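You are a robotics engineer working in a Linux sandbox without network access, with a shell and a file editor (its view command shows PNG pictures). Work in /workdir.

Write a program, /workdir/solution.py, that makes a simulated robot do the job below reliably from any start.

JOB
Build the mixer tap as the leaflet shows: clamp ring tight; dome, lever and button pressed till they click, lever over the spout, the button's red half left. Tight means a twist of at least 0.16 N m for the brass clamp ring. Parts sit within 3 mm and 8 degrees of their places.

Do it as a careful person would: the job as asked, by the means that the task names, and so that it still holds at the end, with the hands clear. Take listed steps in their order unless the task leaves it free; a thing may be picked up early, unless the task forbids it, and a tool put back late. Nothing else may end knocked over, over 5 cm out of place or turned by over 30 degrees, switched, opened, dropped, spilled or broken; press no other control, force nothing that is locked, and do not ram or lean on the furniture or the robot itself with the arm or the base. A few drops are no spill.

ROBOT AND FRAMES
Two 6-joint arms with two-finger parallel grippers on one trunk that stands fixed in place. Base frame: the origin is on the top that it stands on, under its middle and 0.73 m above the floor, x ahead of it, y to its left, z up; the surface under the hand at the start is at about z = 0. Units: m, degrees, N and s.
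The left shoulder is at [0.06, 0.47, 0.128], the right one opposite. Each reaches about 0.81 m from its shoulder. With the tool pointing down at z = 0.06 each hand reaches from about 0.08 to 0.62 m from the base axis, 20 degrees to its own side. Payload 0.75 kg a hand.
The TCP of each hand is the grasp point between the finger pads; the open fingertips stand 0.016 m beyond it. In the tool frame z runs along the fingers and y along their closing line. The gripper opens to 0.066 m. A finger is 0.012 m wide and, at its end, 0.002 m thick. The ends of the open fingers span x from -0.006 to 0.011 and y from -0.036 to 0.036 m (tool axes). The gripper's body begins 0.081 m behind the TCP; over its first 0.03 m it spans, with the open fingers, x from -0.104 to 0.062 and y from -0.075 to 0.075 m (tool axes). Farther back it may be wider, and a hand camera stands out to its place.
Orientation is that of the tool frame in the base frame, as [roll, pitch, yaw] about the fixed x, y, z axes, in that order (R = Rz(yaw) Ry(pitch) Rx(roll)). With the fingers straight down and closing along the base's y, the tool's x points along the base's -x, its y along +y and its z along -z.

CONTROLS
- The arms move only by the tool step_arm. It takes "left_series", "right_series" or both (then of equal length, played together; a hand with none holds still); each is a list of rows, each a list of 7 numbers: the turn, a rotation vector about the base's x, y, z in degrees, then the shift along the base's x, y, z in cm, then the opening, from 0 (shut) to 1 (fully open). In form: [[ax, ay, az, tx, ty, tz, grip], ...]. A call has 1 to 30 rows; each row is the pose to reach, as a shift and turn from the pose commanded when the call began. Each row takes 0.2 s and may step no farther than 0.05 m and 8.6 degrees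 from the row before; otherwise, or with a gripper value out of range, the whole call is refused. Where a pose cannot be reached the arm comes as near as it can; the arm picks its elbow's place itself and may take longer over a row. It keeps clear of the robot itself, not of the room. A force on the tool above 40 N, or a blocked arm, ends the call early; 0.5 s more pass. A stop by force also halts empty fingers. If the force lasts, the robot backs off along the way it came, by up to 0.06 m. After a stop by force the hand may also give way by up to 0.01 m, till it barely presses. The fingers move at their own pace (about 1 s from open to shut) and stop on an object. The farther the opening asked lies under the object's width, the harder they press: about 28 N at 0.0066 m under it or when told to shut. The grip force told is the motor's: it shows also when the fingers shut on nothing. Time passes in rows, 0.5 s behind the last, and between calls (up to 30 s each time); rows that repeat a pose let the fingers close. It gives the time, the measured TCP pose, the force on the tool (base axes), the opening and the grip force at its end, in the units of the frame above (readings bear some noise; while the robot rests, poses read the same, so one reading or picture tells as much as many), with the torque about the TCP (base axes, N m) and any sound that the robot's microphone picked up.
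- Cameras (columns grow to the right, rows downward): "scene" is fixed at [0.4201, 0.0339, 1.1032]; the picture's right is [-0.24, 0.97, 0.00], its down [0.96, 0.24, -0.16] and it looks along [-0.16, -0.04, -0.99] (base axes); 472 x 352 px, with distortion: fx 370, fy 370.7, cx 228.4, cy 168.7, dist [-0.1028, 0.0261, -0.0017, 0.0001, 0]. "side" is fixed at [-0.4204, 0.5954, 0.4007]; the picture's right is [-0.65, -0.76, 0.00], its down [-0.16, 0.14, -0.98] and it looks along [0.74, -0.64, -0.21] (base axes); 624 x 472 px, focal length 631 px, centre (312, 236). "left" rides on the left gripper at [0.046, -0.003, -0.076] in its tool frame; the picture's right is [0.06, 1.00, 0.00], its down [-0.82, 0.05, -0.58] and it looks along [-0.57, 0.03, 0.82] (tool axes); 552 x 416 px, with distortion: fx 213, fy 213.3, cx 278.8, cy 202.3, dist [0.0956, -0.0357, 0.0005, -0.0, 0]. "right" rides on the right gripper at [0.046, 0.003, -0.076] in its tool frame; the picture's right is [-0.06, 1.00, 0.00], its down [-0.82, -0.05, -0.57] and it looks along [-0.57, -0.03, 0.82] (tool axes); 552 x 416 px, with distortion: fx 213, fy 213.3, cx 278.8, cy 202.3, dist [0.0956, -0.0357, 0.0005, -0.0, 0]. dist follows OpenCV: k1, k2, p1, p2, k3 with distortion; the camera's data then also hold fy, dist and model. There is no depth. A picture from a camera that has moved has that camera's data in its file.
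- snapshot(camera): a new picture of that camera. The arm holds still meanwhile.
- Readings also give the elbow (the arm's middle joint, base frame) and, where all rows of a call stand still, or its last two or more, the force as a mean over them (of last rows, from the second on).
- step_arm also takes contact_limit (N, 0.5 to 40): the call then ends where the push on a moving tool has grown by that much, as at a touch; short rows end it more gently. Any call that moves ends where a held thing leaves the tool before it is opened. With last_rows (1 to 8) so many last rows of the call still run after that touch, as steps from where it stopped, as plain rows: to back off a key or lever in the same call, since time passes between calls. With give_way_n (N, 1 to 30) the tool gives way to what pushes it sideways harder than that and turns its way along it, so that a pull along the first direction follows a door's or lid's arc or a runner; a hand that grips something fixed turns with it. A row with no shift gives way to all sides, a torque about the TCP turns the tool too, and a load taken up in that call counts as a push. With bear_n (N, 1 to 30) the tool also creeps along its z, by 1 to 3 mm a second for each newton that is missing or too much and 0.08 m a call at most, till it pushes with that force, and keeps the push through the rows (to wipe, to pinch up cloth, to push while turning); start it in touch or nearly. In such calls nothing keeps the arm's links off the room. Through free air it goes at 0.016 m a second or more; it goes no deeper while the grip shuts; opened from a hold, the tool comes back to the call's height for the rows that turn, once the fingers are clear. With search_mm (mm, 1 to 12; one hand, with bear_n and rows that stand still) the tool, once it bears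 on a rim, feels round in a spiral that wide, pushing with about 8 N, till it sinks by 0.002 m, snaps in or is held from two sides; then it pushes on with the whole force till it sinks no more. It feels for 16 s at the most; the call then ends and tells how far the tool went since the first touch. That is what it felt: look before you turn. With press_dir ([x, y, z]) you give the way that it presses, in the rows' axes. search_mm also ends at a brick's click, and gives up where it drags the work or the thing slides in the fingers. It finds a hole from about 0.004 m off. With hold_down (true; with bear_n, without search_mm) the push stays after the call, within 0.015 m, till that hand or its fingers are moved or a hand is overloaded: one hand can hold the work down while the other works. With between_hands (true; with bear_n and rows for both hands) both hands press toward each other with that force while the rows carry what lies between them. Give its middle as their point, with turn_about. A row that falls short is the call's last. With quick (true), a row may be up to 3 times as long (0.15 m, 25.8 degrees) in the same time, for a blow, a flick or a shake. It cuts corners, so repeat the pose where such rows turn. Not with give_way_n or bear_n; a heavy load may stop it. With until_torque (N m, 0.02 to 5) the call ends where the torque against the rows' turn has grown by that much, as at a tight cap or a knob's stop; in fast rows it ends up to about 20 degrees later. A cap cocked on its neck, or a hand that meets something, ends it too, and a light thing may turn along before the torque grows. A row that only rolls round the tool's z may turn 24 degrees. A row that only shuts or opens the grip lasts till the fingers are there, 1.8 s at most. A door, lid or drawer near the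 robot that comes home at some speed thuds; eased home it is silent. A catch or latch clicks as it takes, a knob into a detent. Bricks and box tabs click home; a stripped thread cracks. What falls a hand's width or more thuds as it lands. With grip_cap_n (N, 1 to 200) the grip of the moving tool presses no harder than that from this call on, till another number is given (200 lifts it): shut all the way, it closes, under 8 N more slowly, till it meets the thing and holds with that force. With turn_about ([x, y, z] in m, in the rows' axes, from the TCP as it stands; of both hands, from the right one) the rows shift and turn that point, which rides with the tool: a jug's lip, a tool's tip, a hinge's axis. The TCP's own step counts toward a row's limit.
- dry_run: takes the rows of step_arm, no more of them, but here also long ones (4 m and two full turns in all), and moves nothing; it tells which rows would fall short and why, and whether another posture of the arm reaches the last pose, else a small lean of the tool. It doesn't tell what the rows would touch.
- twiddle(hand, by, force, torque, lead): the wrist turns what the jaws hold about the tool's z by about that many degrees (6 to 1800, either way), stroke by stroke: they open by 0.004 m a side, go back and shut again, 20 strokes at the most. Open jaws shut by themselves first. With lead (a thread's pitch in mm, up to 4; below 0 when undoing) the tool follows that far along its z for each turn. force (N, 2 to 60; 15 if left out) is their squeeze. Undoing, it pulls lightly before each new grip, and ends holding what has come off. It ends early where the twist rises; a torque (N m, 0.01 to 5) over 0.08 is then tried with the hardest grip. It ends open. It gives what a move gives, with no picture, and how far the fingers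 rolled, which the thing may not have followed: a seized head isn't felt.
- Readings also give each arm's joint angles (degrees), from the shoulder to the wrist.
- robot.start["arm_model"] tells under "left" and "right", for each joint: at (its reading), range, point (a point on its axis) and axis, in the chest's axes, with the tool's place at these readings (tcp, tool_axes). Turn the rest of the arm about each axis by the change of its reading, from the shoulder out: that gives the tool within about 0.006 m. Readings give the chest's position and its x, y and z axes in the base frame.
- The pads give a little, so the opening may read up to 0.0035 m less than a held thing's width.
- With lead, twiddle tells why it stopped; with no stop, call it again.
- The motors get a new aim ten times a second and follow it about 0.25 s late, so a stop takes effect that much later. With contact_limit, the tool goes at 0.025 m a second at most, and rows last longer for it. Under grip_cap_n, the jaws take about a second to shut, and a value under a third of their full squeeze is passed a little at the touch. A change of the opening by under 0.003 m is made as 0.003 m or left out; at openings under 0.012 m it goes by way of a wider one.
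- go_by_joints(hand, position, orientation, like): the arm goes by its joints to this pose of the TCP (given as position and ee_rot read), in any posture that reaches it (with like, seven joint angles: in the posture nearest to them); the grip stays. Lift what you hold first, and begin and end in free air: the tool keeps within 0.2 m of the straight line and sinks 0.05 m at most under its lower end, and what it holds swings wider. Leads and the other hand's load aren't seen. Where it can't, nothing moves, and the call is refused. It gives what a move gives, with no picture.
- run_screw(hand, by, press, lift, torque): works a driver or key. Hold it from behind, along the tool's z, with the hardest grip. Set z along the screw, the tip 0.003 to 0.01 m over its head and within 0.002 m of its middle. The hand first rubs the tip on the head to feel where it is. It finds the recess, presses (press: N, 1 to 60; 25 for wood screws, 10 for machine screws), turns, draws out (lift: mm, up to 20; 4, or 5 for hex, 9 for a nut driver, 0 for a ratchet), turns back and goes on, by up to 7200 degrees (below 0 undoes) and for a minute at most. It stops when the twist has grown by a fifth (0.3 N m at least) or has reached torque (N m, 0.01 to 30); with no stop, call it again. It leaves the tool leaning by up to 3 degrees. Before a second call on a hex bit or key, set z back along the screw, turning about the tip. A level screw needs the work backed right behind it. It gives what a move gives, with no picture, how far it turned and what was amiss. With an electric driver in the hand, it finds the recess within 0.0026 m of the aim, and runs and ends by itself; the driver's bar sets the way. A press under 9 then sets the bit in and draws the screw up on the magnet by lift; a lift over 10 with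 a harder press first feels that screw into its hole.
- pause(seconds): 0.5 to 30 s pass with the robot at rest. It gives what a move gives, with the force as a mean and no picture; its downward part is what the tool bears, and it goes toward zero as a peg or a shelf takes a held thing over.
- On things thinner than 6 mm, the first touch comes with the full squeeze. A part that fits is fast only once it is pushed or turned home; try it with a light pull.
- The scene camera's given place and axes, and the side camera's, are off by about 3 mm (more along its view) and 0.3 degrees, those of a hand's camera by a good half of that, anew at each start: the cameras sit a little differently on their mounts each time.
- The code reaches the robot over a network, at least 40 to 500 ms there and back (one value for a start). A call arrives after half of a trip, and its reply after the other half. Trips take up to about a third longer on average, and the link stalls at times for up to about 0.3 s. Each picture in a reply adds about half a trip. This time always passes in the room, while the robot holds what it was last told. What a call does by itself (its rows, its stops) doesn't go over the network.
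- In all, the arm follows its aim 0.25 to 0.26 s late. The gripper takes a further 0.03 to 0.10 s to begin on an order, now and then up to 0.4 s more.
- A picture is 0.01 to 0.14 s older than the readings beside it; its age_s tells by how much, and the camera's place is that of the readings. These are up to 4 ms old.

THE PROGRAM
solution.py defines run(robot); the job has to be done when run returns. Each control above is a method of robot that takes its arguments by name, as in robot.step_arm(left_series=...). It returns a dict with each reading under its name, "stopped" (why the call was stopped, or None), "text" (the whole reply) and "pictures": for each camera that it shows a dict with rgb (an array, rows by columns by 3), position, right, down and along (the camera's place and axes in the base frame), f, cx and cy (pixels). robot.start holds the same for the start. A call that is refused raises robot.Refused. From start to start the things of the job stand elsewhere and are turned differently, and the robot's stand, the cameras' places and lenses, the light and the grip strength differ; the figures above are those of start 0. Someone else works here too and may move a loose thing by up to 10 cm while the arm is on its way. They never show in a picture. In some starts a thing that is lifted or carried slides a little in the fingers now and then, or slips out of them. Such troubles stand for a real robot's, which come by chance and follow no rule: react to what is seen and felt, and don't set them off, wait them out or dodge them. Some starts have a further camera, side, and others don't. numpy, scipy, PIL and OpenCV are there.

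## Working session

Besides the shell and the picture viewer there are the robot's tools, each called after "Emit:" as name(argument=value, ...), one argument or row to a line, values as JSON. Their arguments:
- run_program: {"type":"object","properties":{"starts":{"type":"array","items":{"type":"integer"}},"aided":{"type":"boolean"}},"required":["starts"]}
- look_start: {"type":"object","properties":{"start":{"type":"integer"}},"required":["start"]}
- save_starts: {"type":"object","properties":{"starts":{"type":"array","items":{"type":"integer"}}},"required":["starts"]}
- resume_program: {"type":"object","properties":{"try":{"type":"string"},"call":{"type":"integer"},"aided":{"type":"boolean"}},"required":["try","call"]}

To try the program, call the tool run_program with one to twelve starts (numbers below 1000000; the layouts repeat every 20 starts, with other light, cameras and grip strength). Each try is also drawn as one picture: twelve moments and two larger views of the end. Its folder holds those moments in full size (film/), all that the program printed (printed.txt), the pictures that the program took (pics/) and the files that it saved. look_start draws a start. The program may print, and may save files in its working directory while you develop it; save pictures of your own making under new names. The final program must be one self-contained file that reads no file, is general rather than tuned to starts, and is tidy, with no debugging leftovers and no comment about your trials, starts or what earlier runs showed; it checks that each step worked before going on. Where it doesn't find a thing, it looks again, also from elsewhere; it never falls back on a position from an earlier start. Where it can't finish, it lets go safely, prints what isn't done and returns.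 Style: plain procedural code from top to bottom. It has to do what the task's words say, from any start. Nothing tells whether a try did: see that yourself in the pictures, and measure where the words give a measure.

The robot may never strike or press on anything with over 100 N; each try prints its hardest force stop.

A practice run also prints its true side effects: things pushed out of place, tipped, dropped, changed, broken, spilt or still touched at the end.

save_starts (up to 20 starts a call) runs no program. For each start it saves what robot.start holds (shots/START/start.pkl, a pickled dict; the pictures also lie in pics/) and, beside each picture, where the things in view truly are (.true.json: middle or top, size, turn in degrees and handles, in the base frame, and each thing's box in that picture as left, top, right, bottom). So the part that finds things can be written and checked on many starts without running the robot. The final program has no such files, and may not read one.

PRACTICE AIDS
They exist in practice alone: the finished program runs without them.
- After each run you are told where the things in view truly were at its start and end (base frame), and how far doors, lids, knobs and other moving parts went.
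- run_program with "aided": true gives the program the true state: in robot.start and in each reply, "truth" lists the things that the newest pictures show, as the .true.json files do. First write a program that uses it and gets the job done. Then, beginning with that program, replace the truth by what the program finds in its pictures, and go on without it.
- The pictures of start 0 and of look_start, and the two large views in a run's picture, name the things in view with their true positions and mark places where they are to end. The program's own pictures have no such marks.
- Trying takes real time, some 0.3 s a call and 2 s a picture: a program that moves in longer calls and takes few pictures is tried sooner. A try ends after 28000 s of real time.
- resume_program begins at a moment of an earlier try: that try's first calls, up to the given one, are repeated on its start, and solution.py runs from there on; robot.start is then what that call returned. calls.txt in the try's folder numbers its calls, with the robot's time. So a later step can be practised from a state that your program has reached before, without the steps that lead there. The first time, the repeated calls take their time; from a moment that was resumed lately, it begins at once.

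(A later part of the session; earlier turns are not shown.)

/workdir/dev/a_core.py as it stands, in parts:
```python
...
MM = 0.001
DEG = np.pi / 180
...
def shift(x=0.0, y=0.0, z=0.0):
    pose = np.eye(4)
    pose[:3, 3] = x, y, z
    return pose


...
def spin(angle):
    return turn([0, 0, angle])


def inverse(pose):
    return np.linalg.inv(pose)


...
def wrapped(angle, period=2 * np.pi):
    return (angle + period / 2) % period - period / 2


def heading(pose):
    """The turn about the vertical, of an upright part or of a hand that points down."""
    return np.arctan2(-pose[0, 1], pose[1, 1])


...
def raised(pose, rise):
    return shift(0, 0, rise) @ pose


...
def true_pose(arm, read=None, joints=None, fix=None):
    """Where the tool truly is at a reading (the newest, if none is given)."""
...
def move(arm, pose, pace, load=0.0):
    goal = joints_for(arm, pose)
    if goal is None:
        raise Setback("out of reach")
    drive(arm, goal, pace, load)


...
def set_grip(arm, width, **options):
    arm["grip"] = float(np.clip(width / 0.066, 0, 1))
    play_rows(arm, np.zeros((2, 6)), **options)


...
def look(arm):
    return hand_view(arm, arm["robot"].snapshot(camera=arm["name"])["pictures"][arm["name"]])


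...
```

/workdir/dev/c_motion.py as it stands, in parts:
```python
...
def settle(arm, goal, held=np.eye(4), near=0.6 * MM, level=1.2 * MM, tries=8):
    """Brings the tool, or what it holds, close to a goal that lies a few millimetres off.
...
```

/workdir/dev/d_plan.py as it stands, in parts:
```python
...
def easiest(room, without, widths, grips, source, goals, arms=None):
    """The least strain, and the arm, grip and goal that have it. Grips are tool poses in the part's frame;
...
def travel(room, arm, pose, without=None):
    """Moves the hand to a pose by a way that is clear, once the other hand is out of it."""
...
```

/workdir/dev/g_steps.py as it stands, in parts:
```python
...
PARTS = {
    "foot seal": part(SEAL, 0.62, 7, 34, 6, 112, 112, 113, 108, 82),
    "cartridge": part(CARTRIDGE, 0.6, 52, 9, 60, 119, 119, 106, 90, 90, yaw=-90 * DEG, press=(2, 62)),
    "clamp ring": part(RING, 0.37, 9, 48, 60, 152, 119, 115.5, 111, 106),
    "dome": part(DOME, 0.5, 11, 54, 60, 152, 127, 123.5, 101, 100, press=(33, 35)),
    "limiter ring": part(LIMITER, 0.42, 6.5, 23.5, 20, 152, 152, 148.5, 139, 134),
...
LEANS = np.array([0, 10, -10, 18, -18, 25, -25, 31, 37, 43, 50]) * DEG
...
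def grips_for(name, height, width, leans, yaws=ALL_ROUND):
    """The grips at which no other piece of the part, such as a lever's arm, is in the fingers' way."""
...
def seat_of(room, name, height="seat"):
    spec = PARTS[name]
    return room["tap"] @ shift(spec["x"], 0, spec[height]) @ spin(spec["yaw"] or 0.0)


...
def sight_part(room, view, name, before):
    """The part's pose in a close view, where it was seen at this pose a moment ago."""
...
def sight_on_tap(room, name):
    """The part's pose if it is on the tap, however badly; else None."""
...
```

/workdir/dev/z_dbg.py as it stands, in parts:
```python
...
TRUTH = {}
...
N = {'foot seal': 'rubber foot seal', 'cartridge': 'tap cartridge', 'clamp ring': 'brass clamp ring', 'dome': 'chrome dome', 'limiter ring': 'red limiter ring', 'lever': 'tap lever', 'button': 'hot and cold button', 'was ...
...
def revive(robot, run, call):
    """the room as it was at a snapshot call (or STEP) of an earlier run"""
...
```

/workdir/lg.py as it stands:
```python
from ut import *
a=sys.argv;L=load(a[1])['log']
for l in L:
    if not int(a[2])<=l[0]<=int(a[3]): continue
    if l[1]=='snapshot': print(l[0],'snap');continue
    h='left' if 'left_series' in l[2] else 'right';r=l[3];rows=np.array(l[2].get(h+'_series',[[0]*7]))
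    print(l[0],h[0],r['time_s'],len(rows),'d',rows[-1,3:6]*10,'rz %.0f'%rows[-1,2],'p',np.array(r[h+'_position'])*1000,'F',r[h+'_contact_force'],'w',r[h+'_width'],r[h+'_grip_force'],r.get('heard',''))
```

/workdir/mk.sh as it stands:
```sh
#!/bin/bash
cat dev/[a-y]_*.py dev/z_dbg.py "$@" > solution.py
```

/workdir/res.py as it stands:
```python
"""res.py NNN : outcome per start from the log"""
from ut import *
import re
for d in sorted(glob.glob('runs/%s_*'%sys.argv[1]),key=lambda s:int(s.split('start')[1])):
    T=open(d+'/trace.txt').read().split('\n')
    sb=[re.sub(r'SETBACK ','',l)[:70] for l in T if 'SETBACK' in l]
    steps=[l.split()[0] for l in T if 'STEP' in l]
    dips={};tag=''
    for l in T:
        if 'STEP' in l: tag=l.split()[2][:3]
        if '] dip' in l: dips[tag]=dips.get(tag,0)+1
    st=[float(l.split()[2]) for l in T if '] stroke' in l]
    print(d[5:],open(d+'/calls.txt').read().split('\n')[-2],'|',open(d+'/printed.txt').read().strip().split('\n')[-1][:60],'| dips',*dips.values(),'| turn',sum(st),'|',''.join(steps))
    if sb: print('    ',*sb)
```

Emit:
run_program(
  starts=[263,264,265,266,267,268,269,270,271,272,273,274],
  aided=true,
)

```text
start 263: the program ran to its end; ended at 707 s after 459 calls; force stops 0; side effects: none; picture: runs/043_start263/film.png
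truly, at the start (base frame, m): rubber foot seal middle [0.048, 0.216, 0.004], turned -167.0 degrees; tap cartridge middle [0.269, 0.312, 0.031], turned 130.0 degrees; red limiter ring middle [0.154, 0.335, 0.005], turned -111.0 degrees; pop-up waste rod middle [0.265, -0.15, 0.049], turned -90.0 degrees; brass clamp ring middle [0.249, 0.219, 0.01], turned -85.0 degrees; chrome dome middle [0.036, -0.102, 0.018], turned 96.0 degrees; tap lever middle [0.266, -0.228, 0.015], turned 109.0 degrees; hot and cold button middle [0.309, -0.075, 0.007], turned 85.0 degrees; mixer tap leaflet middle [0.451, 0.125, 0.133], turned -88.0 degrees
truly, at the end (base frame, m): rubber foot seal middle [0.186, 0.05, 0.086], turned -152.0 degrees; tap cartridge middle [0.186, 0.05, 0.121], turned -92.0 degrees; red limiter ring middle [0.185, 0.049, 0.138], turned 176.0 degrees; pop-up waste rod middle [0.236, 0.05, 0.063], turned 156.0 degrees; brass clamp ring middle [0.185, 0.05, 0.116], turned -130.0 degrees; chrome dome middle [0.185, 0.05, 0.118], turned 22.0 degrees; tap lever middle [0.154, 0.05, 0.15], turned -90.0 degrees; hot and cold button middle [0.185, 0.05, 0.166], turned -90.0 degrees; mixer tap leaflet middle [0.451, 0.125, 0.133], turned -88.0 degrees
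cartridge: it has moved
The tap is built.

start 264: the program ran to its end; ended at 845 s after 575 calls; force stops 0; side effects: none; picture: runs/043_start264/film.png
truly, at the start (base frame, m): rubber foot seal middle [0.321, 0.203, 0.004], turned 9.0 degrees; tap cartridge middle [0.292, 0.371, 0.031], turned -89.0 degrees; red limiter ring middle [0.425, 0.051, 0.005], turned 95.0 degrees; pop-up waste rod middle [0.365, -0.15, 0.049], turned -90.0 degrees; brass clamp ring middle [0.134, 0.268, 0.01], turned -27.0 degrees; chrome dome middle [0.215, -0.198, 0.018], turned -148.0 degrees; tap lever middle [0.289, -0.376, 0.015], turned -89.0 degrees; hot and cold button middle [0.424, -0.189, 0.007], turned -166.0 degrees; mixer tap leaflet middle [0.562, 0.055, 0.133], turned -87.0 degrees
truly, at the end (base frame, m): rubber foot seal middle [0.285, 0.05, 0.086], turned 7.0 degrees; red limiter ring middle [0.284, 0.05, 0.138], turned 3.0 degrees; pop-up waste rod middle [0.335, 0.05, 0.063], turned 38.0 degrees; brass clamp ring middle [0.285, 0.05, 0.116], turned 38.0 degrees; chrome dome middle [0.285, 0.05, 0.118], turned 121.0 degrees; tap lever middle [0.253, 0.05, 0.15], turned -90.0 degrees; hot and cold button middle [0.284, 0.05, 0.166], turned -89.0 degrees
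The tap is built.

start 265: the program ran to its end; ended at 741 s after 455 calls; force stops 0; side effects: none; picture: runs/043_start265/film.png
truly, at the start (base frame, m): rubber foot seal middle [0.444, 0.379, 0.004], turned 38.0 degrees; tap cartridge middle [0.414, 0.165, 0.031], turned -46.0 degrees; red limiter ring middle [0.206, 0.268, 0.005], turned 67.0 degrees; pop-up waste rod middle [0.415, -0.2, 0.049], turned -90.0 degrees; brass clamp ring middle [0.131, 0.124, 0.01], turned 131.0 degrees; chrome dome middle [0.179, -0.218, 0.018], turned -98.0 degrees; tap lever middle [0.454, -0.401, 0.015], turned -35.0 degrees; hot and cold button middle [0.288, -0.145, 0.007], turned -40.0 degrees; mixer tap leaflet middle [0.593, 0.094, 0.133], turned -85.0 degrees
truly, at the end (base frame, m): rubber foot seal middle [0.335, 0.0, 0.086], turned 82.0 degrees; tap cartridge middle [0.336, 0.0, 0.121], turned -91.0 degrees; red limiter ring middle [0.334, -0.001, 0.138], turned -157.0 degrees; pop-up waste rod middle [0.385, 0.0, 0.063], turned -79.0 degrees; brass clamp ring middle [0.335, 0.0, 0.116], turned -50.0 degrees; chrome dome middle [0.335, 0.0, 0.118], turned 98.0 degrees; tap lever middle [0.303, 0.0, 0.15], turned -91.0 degrees; hot and cold button middle [0.334, 0.0, 0.166], turned -90.0 degrees
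The tap is built.

start 266: the program ran to its end; ended at 1103 s after 638 calls; force stops 0; side effects: none; picture: runs/043_start266/film.png
truly, at the start (base frame, m): rubber foot seal middle [0.238, 0.424, 0.004], turned 43.0 degrees; tap cartridge middle [0.252, 0.278, 0.031], turned 7.0 degrees; red limiter ring middle [0.23, 0.216, 0.005], turned 20.0 degrees; pop-up waste rod middle [0.265, -0.15, 0.049], turned -90.0 degrees; brass clamp ring middle [0.316, 0.007, 0.01], turned -116.0 degrees; chrome dome middle [-0.082, -0.077, 0.018], turned 41.0 degrees; tap lever middle [0.204, -0.343, 0.015], turned 42.0 degrees; hot and cold button middle [0.072, -0.226, 0.007], turned -122.0 degrees; mixer tap leaflet middle [0.481, 0.087, 0.133], turned -90.0 degrees
truly, at the end (base frame, m): rubber foot seal middle [0.185, 0.05, 0.086], turned -16.0 degrees; tap cartridge middle [0.187, 0.05, 0.121], turned -91.0 degrees; red limiter ring middle [0.186, 0.05, 0.138], turned -1.0 degrees; pop-up waste rod middle [0.235, 0.05, 0.063], turned 177.0 degrees; brass clamp ring middle [0.185, 0.05, 0.116], turned -140.0 degrees; chrome dome middle [0.185, 0.05, 0.118], turned 36.0 degrees; tap lever middle [0.155, 0.052, 0.15], turned -94.0 degrees; hot and cold button middle [0.186, 0.05, 0.166], turned -78.0 degrees; mixer tap leaflet middle [0.481, 0.087, 0.133], turned -90.0 degrees
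cartridge: stopped in row 4 (left hand): the held thing left the tool; the commanded pose is now the measured one
cartridge: stopped in row 4 (left hand): the held thing left the tool; the commanded pose is now the measured one
dome: stopped in row 4 (right hand): the held thing left the tool; the commanded pose is now the measured one
The tap is built.

start 267: the program ran to its end; ended at 762 s after 528 calls; force stops 0; side effects: none; picture: runs/043_start267/film.png
truly, at the start (base frame, m): rubber foot seal middle [0.443, 0.031, 0.004], turned 41.0 degrees; tap cartridge middle [0.252, 0.215, 0.031], turned 28.0 degrees; red limiter ring middle [0.332, 0.338, 0.005], turned 52.0 degrees; pop-up waste rod middle [0.415, -0.2, 0.049], turned -90.0 degrees; brass clamp ring middle [0.45, 0.175, 0.01], turned -26.0 degrees; chrome dome middle [0.218, -0.15, 0.018], turned 63.0 degrees; tap lever middle [0.209, -0.415, 0.015], turned -151.0 degrees; hot and cold button middle [0.479, -0.132, 0.007], turned -134.0 degrees; mixer tap leaflet middle [0.647, -0.081, 0.133], turned -91.0 degrees
truly, at the end (base frame, m): rubber foot seal middle [0.335, 0.0, 0.086], turned -22.0 degrees; tap cartridge middle [0.336, 0.0, 0.121], turned -90.0 degrees; red limiter ring middle [0.334, -0.001, 0.138], turned 155.0 degrees; pop-up waste rod middle [0.385, 0.001, 0.063], turned -81.0 degrees; brass clamp ring middle [0.335, 0.0, 0.116], turned -102.0 degrees; chrome dome middle [0.335, 0.0, 0.118], turned -87.0 degrees; tap lever middle [0.303, 0.0, 0.15], turned -90.0 degrees; hot and cold button middle [0.334, 0.0, 0.166], turned -89.0 degrees
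cartridge: it has moved
The tap is built.

start 268: the program ran to its end; ended at 1056 s after 639 calls; force stops 0; side effects: none; picture: runs/043_start268/film.png
truly, at the start (base frame, m): rubber foot seal middle [0.295, 0.281, 0.004], turned 111.0 degrees; tap cartridge middle [0.453, 0.263, 0.031], turned -80.0 degrees; red limiter ring middle [0.045, 0.224, 0.005], turned -145.0 degrees; pop-up waste rod middle [0.415, -0.1, 0.049], turned -90.0 degrees; brass clamp ring middle [0.383, 0.277, 0.01], turned 3.0 degrees; chrome dome middle [0.128, -0.033, 0.018], turned 70.0 degrees; tap lever middle [0.265, -0.251, 0.015], turned -33.0 degrees; hot and cold button middle [0.307, -0.112, 0.007], turned 126.0 degrees
truly, at the end (base frame, m): rubber foot seal middle [0.335, 0.1, 0.086], turned 96.0 degrees; tap cartridge middle [0.337, 0.1, 0.121], turned -90.0 degrees; red limiter ring middle [0.335, 0.099, 0.138], turned -147.0 degrees; pop-up waste rod middle [0.385, 0.1, 0.063], turned 172.0 degrees; brass clamp ring middle [0.335, 0.1, 0.116], turned -52.0 degrees; chrome dome middle [0.335, 0.1, 0.118], turned 129.0 degrees; tap lever middle [0.304, 0.101, 0.15], turned -92.0 degrees; hot and cold button middle [0.335, 0.1, 0.166], turned -85.0 degrees
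button: it has moved
The tap is built.

start 269: the program ran to its end; ended at 740 s after 575 calls; force stops 0; side effects: none; picture: runs/043_start269/film.png
truly, at the start (base frame, m): rubber foot seal middle [0.38, 0.049, 0.004], turned 6.0 degrees; tap cartridge middle [0.296, 0.155, 0.031], turned -58.0 degrees; red limiter ring middle [0.092, 0.015, 0.005], turned -124.0 degrees; pop-up waste rod middle [0.315, -0.2, 0.049], turned -90.0 degrees; brass clamp ring middle [0.217, 0.18, 0.01], turned -146.0 degrees; chrome dome middle [0.071, -0.24, 0.018], turned -163.0 degrees; tap lever middle [0.415, -0.225, 0.015], turned 54.0 degrees; hot and cold button middle [0.361, -0.041, 0.007], turned 104.0 degrees; mixer tap leaflet middle [0.539, 0.075, 0.133], turned -86.0 degrees
truly, at the end (base frame, m): rubber foot seal middle [0.234, 0.001, 0.086], turned -23.0 degrees; tap cartridge middle [0.236, 0.0, 0.121], turned -92.0 degrees; red limiter ring middle [0.235, 0.0, 0.138], turned -113.0 degrees; pop-up waste rod middle [0.285, 0.0, 0.063], turned -133.0 degrees; brass clamp ring middle [0.235, 0.0, 0.116], turned -75.0 degrees; chrome dome middle [0.235, 0.0, 0.118], turned 63.0 degrees; tap lever middle [0.203, 0.001, 0.15], turned -92.0 degrees; hot and cold button middle [0.234, -0.001, 0.166], turned -94.0 degrees; mixer tap leaflet middle [0.539, 0.075, 0.133], turned -86.0 degrees
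The tap is built.

start 270: the program ran to its end; ended at 725 s after 497 calls; force stops 0; side effects: none; picture: runs/043_start270/film.png
truly, at the start (base frame, m): rubber foot seal middle [0.148, 0.315, 0.004], turned -132.0 degrees; tap cartridge middle [0.126, 0.175, 0.031], turned -129.0 degrees; red limiter ring middle [0.32, 0.217, 0.005], turned -135.0 degrees; pop-up waste rod middle [0.265, -0.25, 0.049], turned -90.0 degrees; brass clamp ring middle [0.311, 0.094, 0.01], turned 142.0 degrees; chrome dome middle [-0.119, -0.193, 0.018], turned 33.0 degrees; tap lever middle [0.22, -0.413, 0.015], turned -22.0 degrees; hot and cold button middle [0.052, -0.213, 0.007], turned -96.0 degrees; mixer tap leaflet middle [0.481, -0.02, 0.133], turned -94.0 degrees
truly, at the end (base frame, m): rubber foot seal middle [0.185, -0.049, 0.086], turned -27.0 degrees; tap cartridge middle [0.187, -0.05, 0.121], turned -94.0 degrees; red limiter ring middle [0.185, -0.05, 0.138], turned 45.0 degrees; pop-up waste rod middle [0.235, -0.05, 0.063], turned -142.0 degrees; brass clamp ring middle [0.185, -0.05, 0.116], turned -81.0 degrees; chrome dome middle [0.185, -0.05, 0.118], turned 23.0 degrees; tap lever middle [0.154, -0.049, 0.15], turned -90.0 degrees; hot and cold button middle [0.185, -0.049, 0.166], turned -90.0 degrees
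clamp ring: stopped in row 5 (left hand): the held thing left the tool; the commanded pose is now the measured one
dome: it has moved
The tap is built.

start 271: the program ran to its end; ended at 700 s after 484 calls; force stops 0; side effects: none; picture: runs/043_start271/film.png
truly, at the start (base frame, m): rubber foot seal middle [0.301, 0.142, 0.004], turned -101.0 degrees; tap cartridge middle [0.223, 0.31, 0.031], turned -111.0 degrees; red limiter ring middle [0.171, 0.204, 0.005], turned 175.0 degrees; pop-up waste rod middle [0.265, -0.15, 0.049], turned -90.0 degrees; brass clamp ring middle [0.146, 0.348, 0.01], turned -113.0 degrees; chrome dome middle [-0.069, -0.101, 0.018], turned -88.0 degrees; tap lever middle [0.185, -0.248, 0.015], turned 127.0 degrees; hot and cold button middle [0.239, -0.06, 0.007], turned -156.0 degrees; mixer tap leaflet middle [0.434, 0.054, 0.133], turned -90.0 degrees
truly, at the end (base frame, m): rubber foot seal middle [0.185, 0.05, 0.086], turned 5.0 degrees; tap cartridge middle [0.187, 0.05, 0.121], turned -88.0 degrees; red limiter ring middle [0.185, 0.049, 0.138], turned 147.0 degrees; pop-up waste rod middle [0.236, 0.05, 0.063], turned 172.0 degrees; brass clamp ring middle [0.185, 0.05, 0.116], turned 173.0 degrees; chrome dome middle [0.185, 0.05, 0.118], turned -12.0 degrees; tap lever middle [0.154, 0.05, 0.15], turned -91.0 degrees; hot and cold button middle [0.185, 0.049, 0.166], turned -92.0 degrees; mixer tap leaflet middle [0.434, 0.054, 0.133], turned -90.0 degrees
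The tap is built.

start 272: the program ran to its end; ended at 799 s after 443 calls; force stops 0; side effects: none; picture: runs/043_start272/film.png
truly, at the start (base frame, m): rubber foot seal middle [0.14, 0.31, 0.004], turned -37.0 degrees; tap cartridge middle [0.103, 0.171, 0.031], turned 163.0 degrees; red limiter ring middle [0.339, -0.05, 0.005], turned -127.0 degrees; pop-up waste rod middle [0.315, -0.2, 0.049], turned -90.0 degrees; brass clamp ring middle [0.215, 0.228, 0.01], turned 176.0 degrees; chrome dome middle [0.048, -0.184, 0.018], turned 79.0 degrees; tap lever middle [0.221, -0.41, 0.015], turned 19.0 degrees; hot and cold button middle [0.316, -0.23, 0.007], turned 8.0 degrees; mixer tap leaflet middle [0.519, 0.045, 0.133], turned -89.0 degrees
truly, at the end (base frame, m): rubber foot seal middle [0.235, 0.0, 0.086], turned -151.0 degrees; tap cartridge middle [0.236, 0.0, 0.121], turned -94.0 degrees; red limiter ring middle [0.235, 0.0, 0.138], turned -119.0 degrees; pop-up waste rod middle [0.285, 0.0, 0.063], turned -135.0 degrees; brass clamp ring middle [0.235, 0.0, 0.116], turned 51.0 degrees; chrome dome middle [0.235, 0.0, 0.118], turned -56.0 degrees; tap lever middle [0.204, 0.003, 0.15], turned -96.0 degrees; hot and cold button middle [0.235, 0.0, 0.166], turned -91.0 degrees
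The tap is built.

start 273: the program ran to its end; ended at 948 s after 689 calls; force stops 0; side effects: none; picture: runs/043_start273/film.png
truly, at the start (base frame, m): rubber foot seal middle [0.374, 0.375, 0.004], turned 131.0 degrees; tap cartridge middle [0.519, 0.362, 0.031], turned 46.0 degrees; red limiter ring middle [0.171, 0.11, 0.005], turned -132.0 degrees; pop-up waste rod middle [0.465, -0.15, 0.049], turned -90.0 degrees; brass clamp ring middle [0.351, 0.229, 0.01], turned 93.0 degrees; chrome dome middle [0.227, -0.046, 0.018], turned 13.0 degrees; tap lever middle [0.467, -0.293, 0.015], turned -76.0 degrees; hot and cold button middle [0.508, 0.012, 0.007], turned -163.0 degrees; mixer tap leaflet middle [0.691, -0.066, 0.133], turned -88.0 degrees
truly, at the end (base frame, m): rubber foot seal middle [0.385, 0.05, 0.086], turned -3.0 degrees; tap cartridge middle [0.387, 0.05, 0.121], turned -95.0 degrees; red limiter ring middle [0.385, 0.05, 0.138], turned -27.0 degrees; pop-up waste rod middle [0.435, 0.05, 0.063], turned 54.0 degrees; brass clamp ring middle [0.385, 0.05, 0.116], turned -153.0 degrees; chrome dome middle [0.385, 0.05, 0.118], turned -50.0 degrees; tap lever middle [0.354, 0.051, 0.15], turned -91.0 degrees; hot and cold button middle [0.385, 0.05, 0.166], turned -94.0 degrees
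The tap is built.

start 274: the program ran to its end; ended at 1058 s after 589 calls; force stops 0; side effects: none; picture: runs/043_start274/film.png
truly, at the start (base frame, m): rubber foot seal middle [0.498, -0.075, 0.004], turned 147.0 degrees; tap cartridge middle [0.242, 0.243, 0.031], turned 107.0 degrees; red limiter ring middle [0.172, -0.024, 0.005], turned -90.0 degrees; pop-up waste rod middle [0.465, -0.25, 0.049], turned -90.0 degrees; brass clamp ring middle [0.395, 0.358, 0.01], turned -75.0 degrees; chrome dome middle [0.22, -0.257, 0.018], turned 171.0 degrees; tap lever middle [0.396, -0.327, 0.015], turned 101.0 degrees; hot and cold button middle [0.318, -0.192, 0.007], turned 139.0 degrees; mixer tap leaflet middle [0.664, -0.015, 0.133], turned -93.0 degrees
truly, at the end (base frame, m): rubber foot seal middle [0.385, -0.05, 0.086], turned -180.0 degrees; tap cartridge middle [0.386, -0.05, 0.121], turned -90.0 degrees; red limiter ring middle [0.384, -0.05, 0.138], turned 1.0 degrees; pop-up waste rod middle [0.435, -0.05, 0.063], turned -127.0 degrees; brass clamp ring middle [0.385, -0.05, 0.116], turned 147.0 degrees; chrome dome middle [0.385, -0.05, 0.118], turned 23.0 degrees; tap lever middle [0.354, -0.05, 0.15], turned -90.0 degrees; hot and cold button middle [0.385, -0.05, 0.166], turned -88.0 degrees
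cartridge: stopped in row 10 (left hand): the held thing left the tool; the commanded pose is now the measured one
cartridge: it has moved
cartridge: stopped in row 4 (left hand): the held thing left the tool; the commanded pose is now the measured one
cartridge: stopped in row 1 (left hand): the held thing left the tool; the commanded pose is now the measured one
The tap is built.
```

```bash
cd /workdir && python3 res.py 043 | cut -c1-250; cat t19.py; python3 t19.py 043
```

```text
043_start263 459 707.2 s step_arm | The tap is built. | dips 1 1 1 1 1 1 1 1 | turn 1085.0 | [40][75][131][204][266][299][358][413]
     [81] cartridge it has moved
043_start264 575 845.1 s step_arm | The tap is built. | dips 1 1 3 1 1 1 3 1 | turn 1089.0 | [34][77][136][236][309][348][402][523]
043_start265 455 740.5 s step_arm | The tap is built. | dips 1 1 1 1 1 1 1 1 | turn 1087.0 | [33][72][122][203][253][286][350][404]
043_start266 638 1102.8 s step_arm | The tap is built. | dips 1 1 5 1 1 1 5 1 | turn 1093.0 | [34][75][188][299][378][411][470][594]
     [120] cartridge stopped in row 4 (left hand): the held thing left the  [139] cartridge stopped in row 4 (left hand): the held thing left the  [317] dome stopped in row 4 (right hand): the held thing left the tool
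043_start267 528 762.0 s step_arm | The tap is built. | dips 1 1 2 1 1 1 1 1 | turn 1092.0 | [33][75][152][248][308][339][421][477]
     [81] cartridge it has moved
043_start268 639 1055.4 s step_arm | The tap is built. | dips 1 1 1 1 1 1 1 1 | turn 1097.0 | [34][74][125][201][269][312][403][589]
     [409] button it has moved
043_start269 575 740.1 s step_arm | The tap is built. | dips 1 1 1 3 1 1 3 3 | turn 1083.0 | [33][74][126][202][286][347][406][511]
043_start270 497 724.9 s step_arm | The tap is built. | dips 1 1 1 1 1 1 1 1 | turn 1098.0 | [34][77][137][249][316][351][405][454]
     [156] clamp ring stopped in row 5 (left hand): the held thing left the [255] dome it has moved
043_start271 484 699.5 s step_arm | The tap is built. | dips 1 1 1 1 1 1 1 1 | turn 1078.0 | [34][70][120][196][274][306][360][426]
043_start272 443 799.3 s step_arm | The tap is built. | dips 1 1 1 1 1 1 1 1 | turn 1092.0 | [39][74][129][204][253][284][349][401]
043_start273 689 948.1 s step_arm | The tap is built. | dips 1 1 4 2 1 1 3 1 | turn 1083.0 | [34][75][152][270][347][385][471][635]
043_start274 589 1057.6 s step_arm | The tap is built. | dips 1 1 1 2 1 1 1 1 | turn 1094.0 | [33][69][248][322][390][424][482][532]
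     [86] cartridge stopped in row 10 (left hand): the held thing left the  [102] cartridge it has moved [138] cartridge stopped in row 4 (left hand): the held thing left the  [159] cartridge stopped in row 1 (left hand): the held thing left the 
from ut import *
import pickle
for d in sorted(glob.glob('runs/%s_*'%sys.argv[1])):
    L=pickle.load(open(d+'/log.pkl','rb'))
    if 'button' not in L['rooms']: continue
    c0=L['rooms']['button'][0]
    out=[]
    for c,n,k,r in L['log']:
        if c>c0 and r.get('truth'):
            t={x['name']:x for x in r['truth']}
            b=t.get('hot and cold button'); l=t.get('tap lever')
            if b and b['centre'][2]>.15:
                s='%.0f/%s'%(b['yaw'],l and '%.0f'%l['yaw'])
                if not out or out[-1][1]!=s: out.append((c,s))
    print(d[5:],*['%d:%s'%x for x in out])
043_start263 377:85/-90 378:-90/-90 383:-91/-90 384:-90/-90 405:-91/-90 406:-90/-90 407:-89/-90 408:-90/-90
043_start264 418:-166/-89 454:-89/-89 455:-90/-89 457:-89/-89 472:-90/-89 480:-90/-90 484:-89/-90 485:-90/-90 496:-90/-89 499:-91/-89 511:-90/-89 512:-89/-89 571:-89/-90
043_start265 365:-40/-92 366:-90/-92 378:-90/-91
043_start266 486:-122/-95 487:-90/-95 507:-90/-94 551:-89/-94 554:-90/-94 556:-89/-94 557:-90/-94 566:-87/-94 577:-85/-94 578:-82/-94 579:-80/-94 580:-78/-94 582:-77/-94 589:-78/-94
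043_start267 437:-133/-91 438:-88/-91 440:-89/-91 443:-88/-91 455:-91/-91 466:-90/-91 476:-89/-90
043_start268 435:-6/-92 559:89/-92 560:-89/-92 563:-90/-92 565:-89/-92 566:-90/-92 574:-85/-92
043_start269 424:104/-90 425:-90/-90 427:-84/-90 431:-95/-90 432:-106/-90 433:-117/-90 434:-129/-90 435:-140/-91 436:-151/-91 437:-155/-91 438:-156/-91 446:-161/-92 463:-162/-92 466:-91/-92 468:-100/-92 469:-101/-92 471:-93/-92 479:-94/-92 508:-95/-92 510:-94/-92
043_start270 421:-95/-91 422:-91/-91 433:-91/-90 437:-90/-90
043_start271 382:-158/-91 383:-91/-91 386:-90/-91 405:-92/-91
043_start272 365:24/-96 366:-73/-96 368:-91/-96 371:-92/-96 372:-91/-96 374:-92/-96 375:-91/-96 376:-92/-96 377:-91/-96 385:-92/-96 396:-91/-96
043_start273 491:-162/-92 492:-90/-92 494:-89/-92 501:-88/-92 502:-89/-92 509:-88/-92 510:-89/-92 511:-88/-91 516:-89/-91 517:-88/-91 558:-86/-91 604:169/-91 605:-84/-91 607:-90/-91 609:-91/-91 611:-93/-91 612:-94/-91 632:-93/-91 633:-94/-91
043_start274 500:140/-91 501:-89/-91 503:-85/-91 512:-88/-91 530:-88/-90
```

```bash
cd /workdir && cat tt.py; n=$(grep "STEP button" runs/043_start266/trace.txt | tr -d '[]' | cut -d' ' -f1); m=$(grep "STEP waste" runs/043_start266/trace.txt | tr -d '[]' | cut -d' ' -f1); python3 tt.py 043_start266 $n $((m+3)) button | cut -c1-200
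```

```text
"""tt.py RUN from to NAME: the true state of a thing, merged with the trace"""
import pickle,sys
d='runs/'+sys.argv[1];a,b=int(sys.argv[2]),int(sys.argv[3])
L=pickle.load(open(d+'/log.pkl','rb'));last=None;out=[]
for c,n,k,r in L['log']:
    if a<=c<=b and r.get('truth'):
        s=[(t['centre'],t['foot_top_z'],t['tilt'],t['yaw']) for t in r['truth'] if sys.argv[4] in t['name']]
        h='left' if 'left_series' in k else 'right'
        if s!=last and s: out.append((c,'      %d %s w %s'%(c,s[0],r.get(h+'_width'))));last=s
for l in open(d+'/trace.txt'):
    c=int(l[1:l.index(']')])
    if a<=c<=b and 'noplan' not in l: out.append((c+.5,l.strip()[:130]))
for c,l in sorted(out,key=lambda x:x[0]): print(l)
      470 ([0.072, -0.226, 0.007], [0.0, 0.014], 0, -122.0) w 0.0085
[470] STEP button
[470] plan right 0.4 lean 0.0 yaws None 90.0
[473] inspect button 0: 1.62 45: 0.92 45: 0.92 45: 0.86 ERR [ 1.2 -2.7 -0. ] yaw -0 | true [-113. -276.    0.] tilt 0
[473] plan right 1.67 lean 10.0 yaws -167.0 -134.0
[475] sight 0.749 0.694 ERR [ 2.8 -3.2 -0. ] yaw -1 | true [-113. -276.    0.] tilt 0
[478] sight 0.782 0.634 ERR [ 3.3 -3.2 -0. ] yaw -0 | true [-113. -276.    0.] tilt 0
[482] sight 0.805 0.712 ERR [ 3.2 -2.9 -0.1] yaw -1 | true [-113. -276.    0.] tilt 0
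      483 ([0.072, -0.227, 0.007], [0.0, 0.014], 0, -122.0) w 0.0165
      484 ([0.072, -0.226, 0.054], [0.047, 0.061], 0, -122.0) w 0.0165
[485] held 0.619 [-0.7 -0.1 -0.5  0.1 -0.2  0.1] ERR [ 2.  -2.  -1.2] yaw -0 | true [-113. -276.   47.] tilt 0
      486 ([0.073, -0.224, 0.192], [0.185, 0.199], 0, -122.0) w 0.0165
      487 ([0.185, 0.051, 0.195], [0.188, 0.202], 0, -90.0) w 0.0165
      488 ([0.185, 0.052, 0.195], [0.188, 0.202], 0, -90.0) w None
[488] held 0.686 [-0.3 -0.5 -0.1  0.1 -0.1 -0. ] ERR [-0.5 -1.   0.7] yaw -0 | true [  0.   2. 188.] tilt 0
      489 ([0.185, 0.052, 0.181], [0.174, 0.188], 0, -90.0) w 0.0165
      490 ([0.187, 0.049, 0.177], [0.17, 0.184], 1, -90.0) w 0.0165
      491 ([0.186, 0.052, 0.177], [0.17, 0.184], 1, -90.0) w 0.0165
[492] held 0.676 [-0.3 -0.4  0.   0.2 -0.1  0.3] ERR [-0.4 -0.9  0.6] yaw 1 | true [  1.   2. 170.] tilt 1
[492] guide 0.683 [-0.7  0.2] ERR [-0.7 -0.8  0. ] yaw 1 | true [ -0.1   1.3 135. ] tilt 0
      493 ([0.185, 0.051, 0.176], [0.169, 0.183], 1, -90.0) w 0.0165
      495 ([0.183, 0.052, 0.174], [0.166, 0.181], 1, -90.0) w 0.0165
      496 ([0.184, 0.053, 0.174], [0.167, 0.181], 1, -90.0) w 0.0165
      497 ([0.185, 0.051, 0.174], [0.166, 0.181], 1, -90.0) w 0.0165
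      498 ([0.183, 0.052, 0.172], [0.165, 0.179], 1, -90.0) w 0.0165
      499 ([0.185, 0.053, 0.172], [0.164, 0.179], 1, -90.0) w 0.0165
      500 ([0.185, 0.051, 0.171], [0.164, 0.179], 1, -90.0) w 0.0165
      501 ([0.185, 0.051, 0.172], [0.165, 0.179], 1, -90.0) w 0.0165
      502 ([0.185, 0.051, 0.171], [0.164, 0.178], 1, -90.0) w 0.0165
      503 ([0.185, 0.051, 0.171], [0.163, 0.178], 1, -90.0) w 0.0165
      504 ([0.185, 0.051, 0.171], [0.164, 0.178], 1, -90.0) w 0.0165
      505 ([0.186, 0.052, 0.171], [0.164, 0.178], 0, -90.0) w 0.0165
[506] held 0.686 [-0.5 -0.5  0.   0.2 -0.1  0.1] ERR [-0.3 -0.7 -0.3] yaw -0 | true [  1.   2. 164.] tilt 0
[506] dip 0.1641 11.0
      507 ([0.184, 0.051, 0.171], [0.164, 0.178], 1, -90.0) w 0.0165
      508 ([0.184, 0.052, 0.175], [0.168, 0.182], 1, -90.0) w 0.0165
      509 ([0.185, 0.052, 0.178], [0.171, 0.185], 0, -90.0) w 0.0165
[510] held 0.705 [-0.4 -0.4  0.3  0.3 -0.1  0.2] ERR [-0.1 -0.3  0.2] yaw 0 | true [  0.   2. 171.] tilt 0
[510] guide 0.683 [-0.4  0.2] ERR [-0.3 -0.4  0. ] yaw -0 | true [ -0.1   0.8 135. ] tilt 0
      511 ([0.185, 0.051, 0.178], [0.171, 0.185], 0, -90.0) w 0.0165
      512 ([0.185, 0.051, 0.176], [0.169, 0.183], 0, -90.0) w 0.0165
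      514 ([0.185, 0.053, 0.175], [0.167, 0.182], 1, -90.0) w 0.0165
      515 ([0.184, 0.052, 0.172], [0.165, 0.179], 0, -90.0) w 0.0165
      516 ([0.184, 0.052, 0.171], [0.164, 0.178], 1, -90.0) w 0.0165
      517 ([0.184, 0.052, 0.171], [0.164, 0.178], 0, -90.0) w 0.0165
      518 ([0.184, 0.052, 0.171], [0.164, 0.178], 1, -90.0) w None
[518] held 0.676 [-0.5 -0.5  0.1  0.2 -0.2  0.1] ERR [ 0.1 -1.   0.2] yaw -0 | true [ -1.   2. 164.] tilt 1
[518] dip 0.1648 11.2
      519 ([0.185, 0.052, 0.173], [0.166, 0.18], 0, -90.0) w 0.0165
      520 ([0.184, 0.052, 0.178], [0.17, 0.185], 1, -90.0) w 0.0165
      521 ([0.184, 0.051, 0.177], [0.17, 0.185], 1, -90.0) w None
[521] held 0.695 [-0.5 -0.4  0.1  0.3 -0.1 -0.1] ERR [-0.4 -0.4  0.2] yaw -0 | true [ -1.    1.  170.5] tilt 1
[521] guide 0.662 [-0.3  0.2] ERR [-0.3 -0.4 -0. ] yaw -0 | true [ -0.1   0.8 135. ] tilt 0
      522 ([0.186, 0.051, 0.178], [0.171, 0.185], 0, -90.0) w 0.0165
      523 ([0.187, 0.052, 0.177], [0.17, 0.185], 1, -90.0) w 0.0165
      524 ([0.186, 0.053, 0.175], [0.168, 0.182], 1, -90.0) w 0.0165
      525 ([0.187, 0.05, 0.173], [0.166, 0.18], 0, -90.0) w 0.0165
      526 ([0.185, 0.051, 0.172], [0.165, 0.18], 0, -90.0) w 0.0165
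      527 ([0.186, 0.052, 0.175], [0.168, 0.182], 0, -90.0) w 0.0165
      528 ([0.187, 0.051, 0.175], [0.168, 0.182], 1, -90.0) w 0.0165
      529 ([0.187, 0.052, 0.175], [0.168, 0.182], 0, -90.0) w 0.0165
      530 ([0.185, 0.053, 0.172], [0.165, 0.179], 0, -90.0) w 0.0165
      531 ([0.185, 0.052, 0.171], [0.164, 0.178], 0, -90.0) w 0.0165
[532] held 0.667 [-0.3 -0.4  0.5  0.2 -0.2 -0.1] ERR [ 0.6 -0.2  0.7] yaw -0 | true [  0.   2. 164.] tilt 0
[532] dip 0.1651 4.3
      533 ([0.187, 0.051, 0.171], [0.164, 0.178], 1, -90.0) w 0.0165
      534 ([0.186, 0.051, 0.173], [0.166, 0.18], 0, -90.0) w 0.0165
      535 ([0.186, 0.051, 0.177], [0.17, 0.184], 0, -90.0) w 0.0165
[536] held 0.638 [-0.4 -0.5  0.3  0.3 -0.1  0.1] ERR [-0.5 -0.4  0.3] yaw 0 | true [  1.   1. 170.] tilt 0
[536] guide 0.69 [-0.2  0.2] ERR [-0.2 -0.4  0. ] yaw -0 | true [ -0.1   0.8 135. ] tilt 0
      537 ([0.183, 0.05, 0.176], [0.169, 0.183], 1, -90.0) w 0.0165
      538 ([0.185, 0.051, 0.177], [0.17, 0.184], 0, -90.0) w 0.0165
      539 ([0.185, 0.051, 0.176], [0.169, 0.184], 0, -90.0) w 0.0165
      540 ([0.182, 0.05, 0.176], [0.169, 0.183], 1, -90.0) w 0.0165
      541 ([0.184, 0.05, 0.176], [0.169, 0.183], 0, -90.0) w 0.0165
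      542 ([0.184, 0.052, 0.176], [0.169, 0.184], 0, -90.0) w 0.0165
      545 ([0.182, 0.051, 0.175], [0.167, 0.182], 1, -90.0) w 0.0165
      546 ([0.182, 0.05, 0.174], [0.166, 0.181], 1, -90.0) w 0.0165
      547 ([0.182, 0.05, 0.172], [0.165, 0.179], 1, -90.0) w 0.0165
[550] held 0.686 [-0.5 -0.5  0.1  0.3 -0.2 -0.5] ERR [-0.1 -0.3  0.4] yaw -0 | true [ -3.  -0. 165.] tilt 1
[550] dip 0.1654 4.1
      551 ([0.184, 0.052, 0.173], [0.165, 0.18], 1, -89.0) w 0.0165
      552 ([0.183, 0.051, 0.175], [0.168, 0.182], 1, -89.0) w 0.0165
[553] held 0.714 [-0.4 -0.4  0.3  0.4 -0.2 -0.2] ERR [ 0.  -0.5  0.3] yaw -1 | true [ -2.   1. 168.] tilt 1
[553] guide 0.658 [-0.3  0.2] ERR [-0.3 -0.4  0. ] yaw -0 | true [ -0.1   0.8 135. ] tilt 0
      554 ([0.186, 0.054, 0.178], [0.17, 0.185], 1, -90.0) w 0.0165
      555 ([0.185, 0.052, 0.177], [0.17, 0.184], 0, -90.0) w 0.0165
      556 ([0.184, 0.052, 0.176], [0.168, 0.183], 0, -89.0) w 0.0165
      557 ([0.185, 0.053, 0.176], [0.169, 0.183], 0, -90.0) w 0.0165
      559 ([0.185, 0.052, 0.176], [0.168, 0.183], 0, -90.0) w 0.0165
      560 ([0.185, 0.052, 0.175], [0.168, 0.182], 0, -90.0) w 0.0165
      561 ([0.186, 0.052, 0.174], [0.167, 0.181], 0, -90.0) w 0.0165
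      562 ([0.186, 0.051, 0.17], [0.163, 0.177], 0, -90.0) w 0.0165
      563 ([0.186, 0.052, 0.17], [0.163, 0.177], 0, -90.0) w 0.0165
[564] held 0.695 [-0.5 -0.5  0.1  0.2 -0.2 -0.5] ERR [-0.5 -1.1  0.4] yaw -1 | true [  1.   2. 163.] tilt 0
[564] dip 0.1634 9.1
[565] sunk 0.1635
      566 ([0.185, 0.051, 0.168], [0.161, 0.175], 0, -87.0) w 0.0285
[567] plan right 0.287 lean 15.0 yaws None 75.0
[569] on tap 0.845 0.798 [-0.2  0.4  0.9 -0.3 -0.1  3.2] ERR [-0.2 -0.6 -1.1] yaw 0 | true [  0.   1. 161.] tilt 0
[569] plan left 0.4 lean 0.0 yaws -75.0 -75.0
      576 ([0.185, 0.05, 0.168], [0.161, 0.175], 0, -87.0) w 0.0031
      577 ([0.186, 0.05, 0.168], [0.16, 0.175], 1, -85.0) w 0.0031
      578 ([0.186, 0.05, 0.168], [0.16, 0.175], 1, -82.0) w 0.0032
      579 ([0.186, 0.05, 0.168], [0.16, 0.175], 2, -80.0) w 0.0032
      580 ([0.186, 0.05, 0.168], [0.16, 0.175], 1, -78.0) w 0.0031
      581 ([0.186, 0.051, 0.168], [0.161, 0.175], 0, -78.0) w 0.0031
      582 ([0.186, 0.051, 0.168], [0.161, 0.175], 0, -77.0) w 0.0031
      586 ([0.186, 0.051, 0.168], [0.16, 0.175], 0, -77.0) w 0.0031
      587 ([0.186, 0.051, 0.168], [0.16, 0.175], 1, -77.0) w 0.0031
      588 ([0.186, 0.05, 0.167], [0.16, 0.174], 0, -77.0) w 0.0031
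      589 ([0.186, 0.05, 0.167], [0.16, 0.174], 0, -78.0) w 0.0031
      592 ([0.186, 0.05, 0.166], [0.159, 0.173], 1, -78.0) w 0.0032
[592]    >> step_arm  heard: snap
      593 ([0.186, 0.05, 0.166], [0.159, 0.173], 0, -78.0) w 0.0031
[593] pressed 0.1596 2
[594] STEP waste rod
[594] plan right 0.4 lean 0.0 yaws None 60.0
[597] inspect waste rod 0: 1.36 ERR [0.4 0.9 0. ] yaw 0 | true [  80. -200.    4.] tilt 0
[597] plan right 2.78 lean 18.0 yaws 60.5 -44.5
```

```bash
cd /workdir && cat x1.py; python3 lg.py 043_start266 569 594 | cut -c1-200
```

```text
def main(robot):
    room = revive(robot, '024_start81', 607)
    name = 'button'; spec = PARTS[name]
    room['places'][name] = pose = sight_on_tap(room, name)
    for cx in (13, 11, 8.5):
        width, height = spec["press"]
        upright = shift(*apply(pose, [0, 0, height]))
        grips = [g @ shift(*PAD) @ shift(-cx * MM, 0, -0.0163) for g in grips_at(0.0, ALL_ROUND, [18 * DEG])]
        arm, grip, _ = plan(room, name, width, grips, (raised(upright, 0.02), 0), [(raised(upright, 0.02), 0)])
        touch = upright @ grip
        arm["grip"] = width / 0.066
        travel(room, arm, at_height(touch, max(touch[2, 3], spec["over"] + 0.01) + 0.02))
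        set_grip(arm, width, grip_cap_n=200)
        move(arm, raised(touch, 0.012), 0.01)
        touch = inverse(look_at_tap(arm)[1]) @ touch
        settle(arm, raised(touch, 0.003), level=2 * MM)
        dip(arm, 0.008)
        for load in (6, 10, 14):
            move(arm, at_height(touch, true_pose(arm)[2, 3] - 0.003), 0.002, load)
            look(arm); t = TRUTH[N[name]]
            print(cx, load, arm['push'], arm['clicks'], t['centre'], t['tilt'], t['foot_top_z'], (true_pose(arm) - touch)[:3, 3] / MM)
        ease_off(arm)
        move(arm, raised(touch, 0.022), 0.012)
569 snap
570 r 1000.8 30 d [ 146.2 -465.5   49. ] rz -64 p [ 338.2 -429.   266.3] F [2.8, -0.5, 1.5] w 0.066 0.0 
571 r 1002.1 2 d [-13.8 -23.    3.3] rz -4 p [ 324.2 -450.4  271.1] F [2.5, 0.4, 1.4] w 0.066 0.1 
572 l 1008.0 25 d [-148.9 -392.7  -55. ] rz -70 p [182.   45.6 209.8] F [-0.5, 3.7, -1.6] w 0.0031 0.1 
573 l 1009.2 2 d [0. 0. 0.] rz 0 p [182.   45.6 209.8] F [-1.4, 2.4, -0.9] w 0.0031 0.1 
574 l 1010.4 2 d [ -0.2   2.8 -13. ] rz 1 p [182.5  44.5 200.6] F [-0.8, 1.1, 1.5] w 0.0031 0.2 
575 snap
576 l 1012.2 2 d [ -3.7   2.1 -11.5] rz -0 p [178.9  46.3 189.6] F [0.7, -0.5, 0.4] w 0.0031 0.2 
577 l 1013.4 1 d [ 3.8 -0.7 -0.2] rz -0 p [180.2  45.9 189.5] F [-0.2, -0.2, 2.1] w 0.0031 0.1 
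578 l 1014.6 2 d [-0.1  1.2  9. ] rz -0 p [180.5  45.7 189.5] F [0.6, -1.4, 2.0] w 0.0032 0.0 
579 l 1015.7 1 d [0.  0.2 1.3] rz -0 p [180.9  45.5 189.5] F [-0.1, -2.2, 1.4] w 0.0032 0.1 
580 l 1016.8 1 d [-0.1  0.2  1.2] rz -0 p [181.1  45.5 189.5] F [0.5, -2.1, 0.9] w 0.0031 0.0 
581 l 1017.9 1 d [-0.1  0.2  1.2] rz -0 p [181.1  45.7 189.5] F [-0.1, -1.0, 0.2] w 0.0031 0.1 
582 l 1018.9 1 d [-0.1  0.2  1.2] rz -0 p [182.1  45.7 191.8] F [0.7, -3.2, 0.7] w 0.0031 0.1 
583 l 1020.0 1 d [-2.   1.4  0.1] rz 0 p [181.3  46.2 191.8] F [0.8, -3.3, 1.2] w 0.0031 0.0 
584 l 1022.2 6 d [  0.5  -1.6 -10.4] rz -0 p [179.5  49.1 190.6] F [-0.2, 3.7, -0.5] w 0.0031 0.1 
585 l 1023.4 2 d [ 0.1 -0.3 -2.2] rz 0 p [179.9  48.8 189.8] F [-1.0, 1.8, 0.0] w 0.0031 0.2 
586 l 1024.7 2 d [ 0.1 -0.3 -2.2] rz -0 p [180.1  47.5 189.3] F [-0.7, 1.1, 2.8] w 0.0031 0.1 
587 l 1026.0 2 d [ 0.1 -0.3 -2.2] rz -0 p [180.1  47.3 189.3] F [-1.3, 1.7, 6.3] w 0.0031 0.0 
588 l 1027.6 4 d [ 2.1 -0.4 -6. ] rz -0 p [179.9  47.5 189.2] F [-2.4, 4.6, 16.2] w 0.0031 0.2 
589 l 1028.8 2 d [ 0.7  0.  -3.6] rz -0 p [179.9  47.5 189.1] F [-2.4, 8.0, 16.4] w 0.0031 0.1 
590 l 1030.1 2 d [ 0.6  0.2 -3.5] rz -0 p [179.9  47.4 189. ] F [-3.3, 7.3, 20.8] w 0.0031 0.0 
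591 l 1031.4 2 d [ 0.5  0.4 -3.5] rz -0 p [180.   47.3 189. ] F [-2.8, 5.8, 22.3] w 0.0031 0.1 
592 l 1032.6 2 d [ 0.4  0.5 -3.4] rz -0 p [180.1  47.1 188.1] F [-3.5, 5.9, 23.5] w 0.0032 0.0 snap
593 l 1034.0 3 d [-4.1 -1.4 27.4] rz -0 p [179.8  47.3 188.3] F [-0.4, 1.0, 0.3] w 0.0031 0.3 
594 l 1035.3 2 d [ 1.8 -2.3 20.4] rz 0 p [182.   46.4 208.9] F [-1.1, 3.6, -2.4] w 0.0031 0.1 
```

```bash
cd /workdir && for r in 038 039 041; do python3 t19.py $r | awk '{printf "%s:", $1; for(i=(NF-3>1?NF-3:2);i<=NF;i++) printf " %s",$i; print ""}'; done
```

```text
038_start230: 422:-91/-91 425:-90/-91 427:-91/-91 430:-90/-91
038_start232: 419:-90/-88 423:-89/-88 424:-90/-88 432:-89/-89
038_start233: 409:-90/-90 418:-81/-90 434:-89/-90 454:-84/-90
038_start234: 439:-88/-89 442:-89/-89 458:-90/-89 480:-89/-88
038_start235: 401:-90/-89 403:-86/-89 413:-87/-89 430:-86/-89
038_start236: 430:-89/-89 431:-90/-89 440:-89/-89 452:-92/-88
038_start237: 441:60/-90 442:-89/-90 461:-89/-89
038_start238: 602:-90/-90 612:-90/-91 613:-89/-91 630:-89/-90
038_start239: 402:-163/-89 403:-90/-89 406:-89/-89 421:-90/-89
038_start242: 398:-90/-93 400:-91/-93 402:-92/-93 422:-93/-93
038_start243: 446:-90/-90 457:-90/-89 460:-91/-89 473:-91/-90
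039_start231: 475:-90/-91 487:-89/-91 493:-90/-91 501:-89/-91
039_start238: 388:-90/-91 391:-91/-91 393:-90/-91 461:-92/-93
039_start240: 431:-89/-89 443:-90/-89 452:-89/-89 453:-90/-89
039_start241: 490:-93/-89 495:-91/-90 512:-90/-90 519:-91/-90
039_start244: 482:-89/-90 484:-90/-90 512:-91/-90 568:-92/-91
039_start245: 396:-90/-90 450:-90/-91 451:-91/-91 453:-92/-91
039_start246: 477:-86/-93 497:-90/-93 506:-90/-92 507:-89/-93
039_start247: 455:-91/-90 468:-92/-90 473:-92/-91 475:-89/-90
039_start248: 598:-90/-94 602:-89/-94 618:-90/-94 621:-89/-94
039_start250: 374:-90/-91 378:-91/-91 381:-90/-91 393:-88/-91
039_start251: 378:-156/-91 379:-90/-91 381:-91/-91 385:-90/-91
041_start249: 497:-89/-91 499:-88/-91 507:-87/-91 523:-86/-90
041_start252: 680:-90/-88 684:-91/-88 707:-90/-88 709:-90/-87
041_start253: 460:-91/-91 474:-89/-91 475:-88/-91 476:-89/-91
041_start254: 464:-88/-88 468:-89/-88 473:-88/-88 484:-91/-88
041_start255: 484:-89/-91 488:-87/-91 499:-89/-91 500:-93/-91
041_start256: 449:-90/-91 474:-89/-91 476:-90/-91 477:-89/-91
041_start257: 452:-89/-90 453:-88/-90 458:-88/-89 482:-87/-89
041_start258: 475:-90/-89 495:-89/-89 496:-90/-89 533:-89/-89
041_start259: 439:-89/-90 443:-89/-89 456:-88/-89 458:-85/-89
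041_start260: 726:-89/-88 727:-90/-88 731:-90/-87 739:-91/-87
041_start261: 526:-90/-89 530:-89/-89 531:-90/-89 545:-94/-89
041_start262: 427:-94/-90 443:-90/-90 454:-90/-89 456:-90/-90
```

```bash
cd /workdir && cat > x7.py <<'EOF'
def main(robot):
    room = revive(robot, '043_start266', 593)
    name = 'button'; spec = PARTS[name]
    left, right = room['arms']; left['parked'] = False; right['parked'] = True; left['held'] = right['held'] = None
    left['grip'] = 0.004 / 0.066
    move(left, raised(true_pose(left), 0.022), 0.012)
    def show(tag):
        print(tag, [(TRUTH[N[n]]['centre'], TRUTH[N[n]]['yaw'], TRUTH[N[n]]['tilt']) for n in ('button', 'lever')], [a['clicks'] for a in room['arms']])
    for k in range(2):
        room['places'][name] = pose = sight_on_tap(room, name)
        error = wrapped(heading(seat_of(room, name)) - heading(pose))
        show('seen %.1f' % (error / DEG))
        grips = grips_for(name, spec['pad'], spec['width'], LEANS)
        _, arm, grip, _ = easiest(room, name, spec['width'] + 0.02, grips, (pose, 0.03), [(pose @ spin(error), 0.03)])
        arm['grip'] = 0.038 / 0.066
        travel(room, arm, raised(pose @ grip, 0.03))
        pose = sight_part(room, look(arm), name, pose)
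        move(arm, raised(pose @ grip, 0.006), 0.01)
        settle(arm, pose @ grip, near=0.9 * MM)
        set_grip(arm, 0, grip_cap_n=200)
        show('gripped %s' % arm['width'])
        for j in range(1, 5):
            start = true_pose(arm)
            axis = shift(*pose[:3, 3])
            move(arm, axis @ spin(error / 4) @ inverse(axis) @ start, 0.005)
            look(arm); show('turned %.2f' % arm['twist'])
        set_grip(arm, 0.03)
        move(arm, raised(true_pose(arm), 0.03), 0.012)
        look(arm); show('open')
EOF
./mk.sh x7.py
```

```text
(no output)
```

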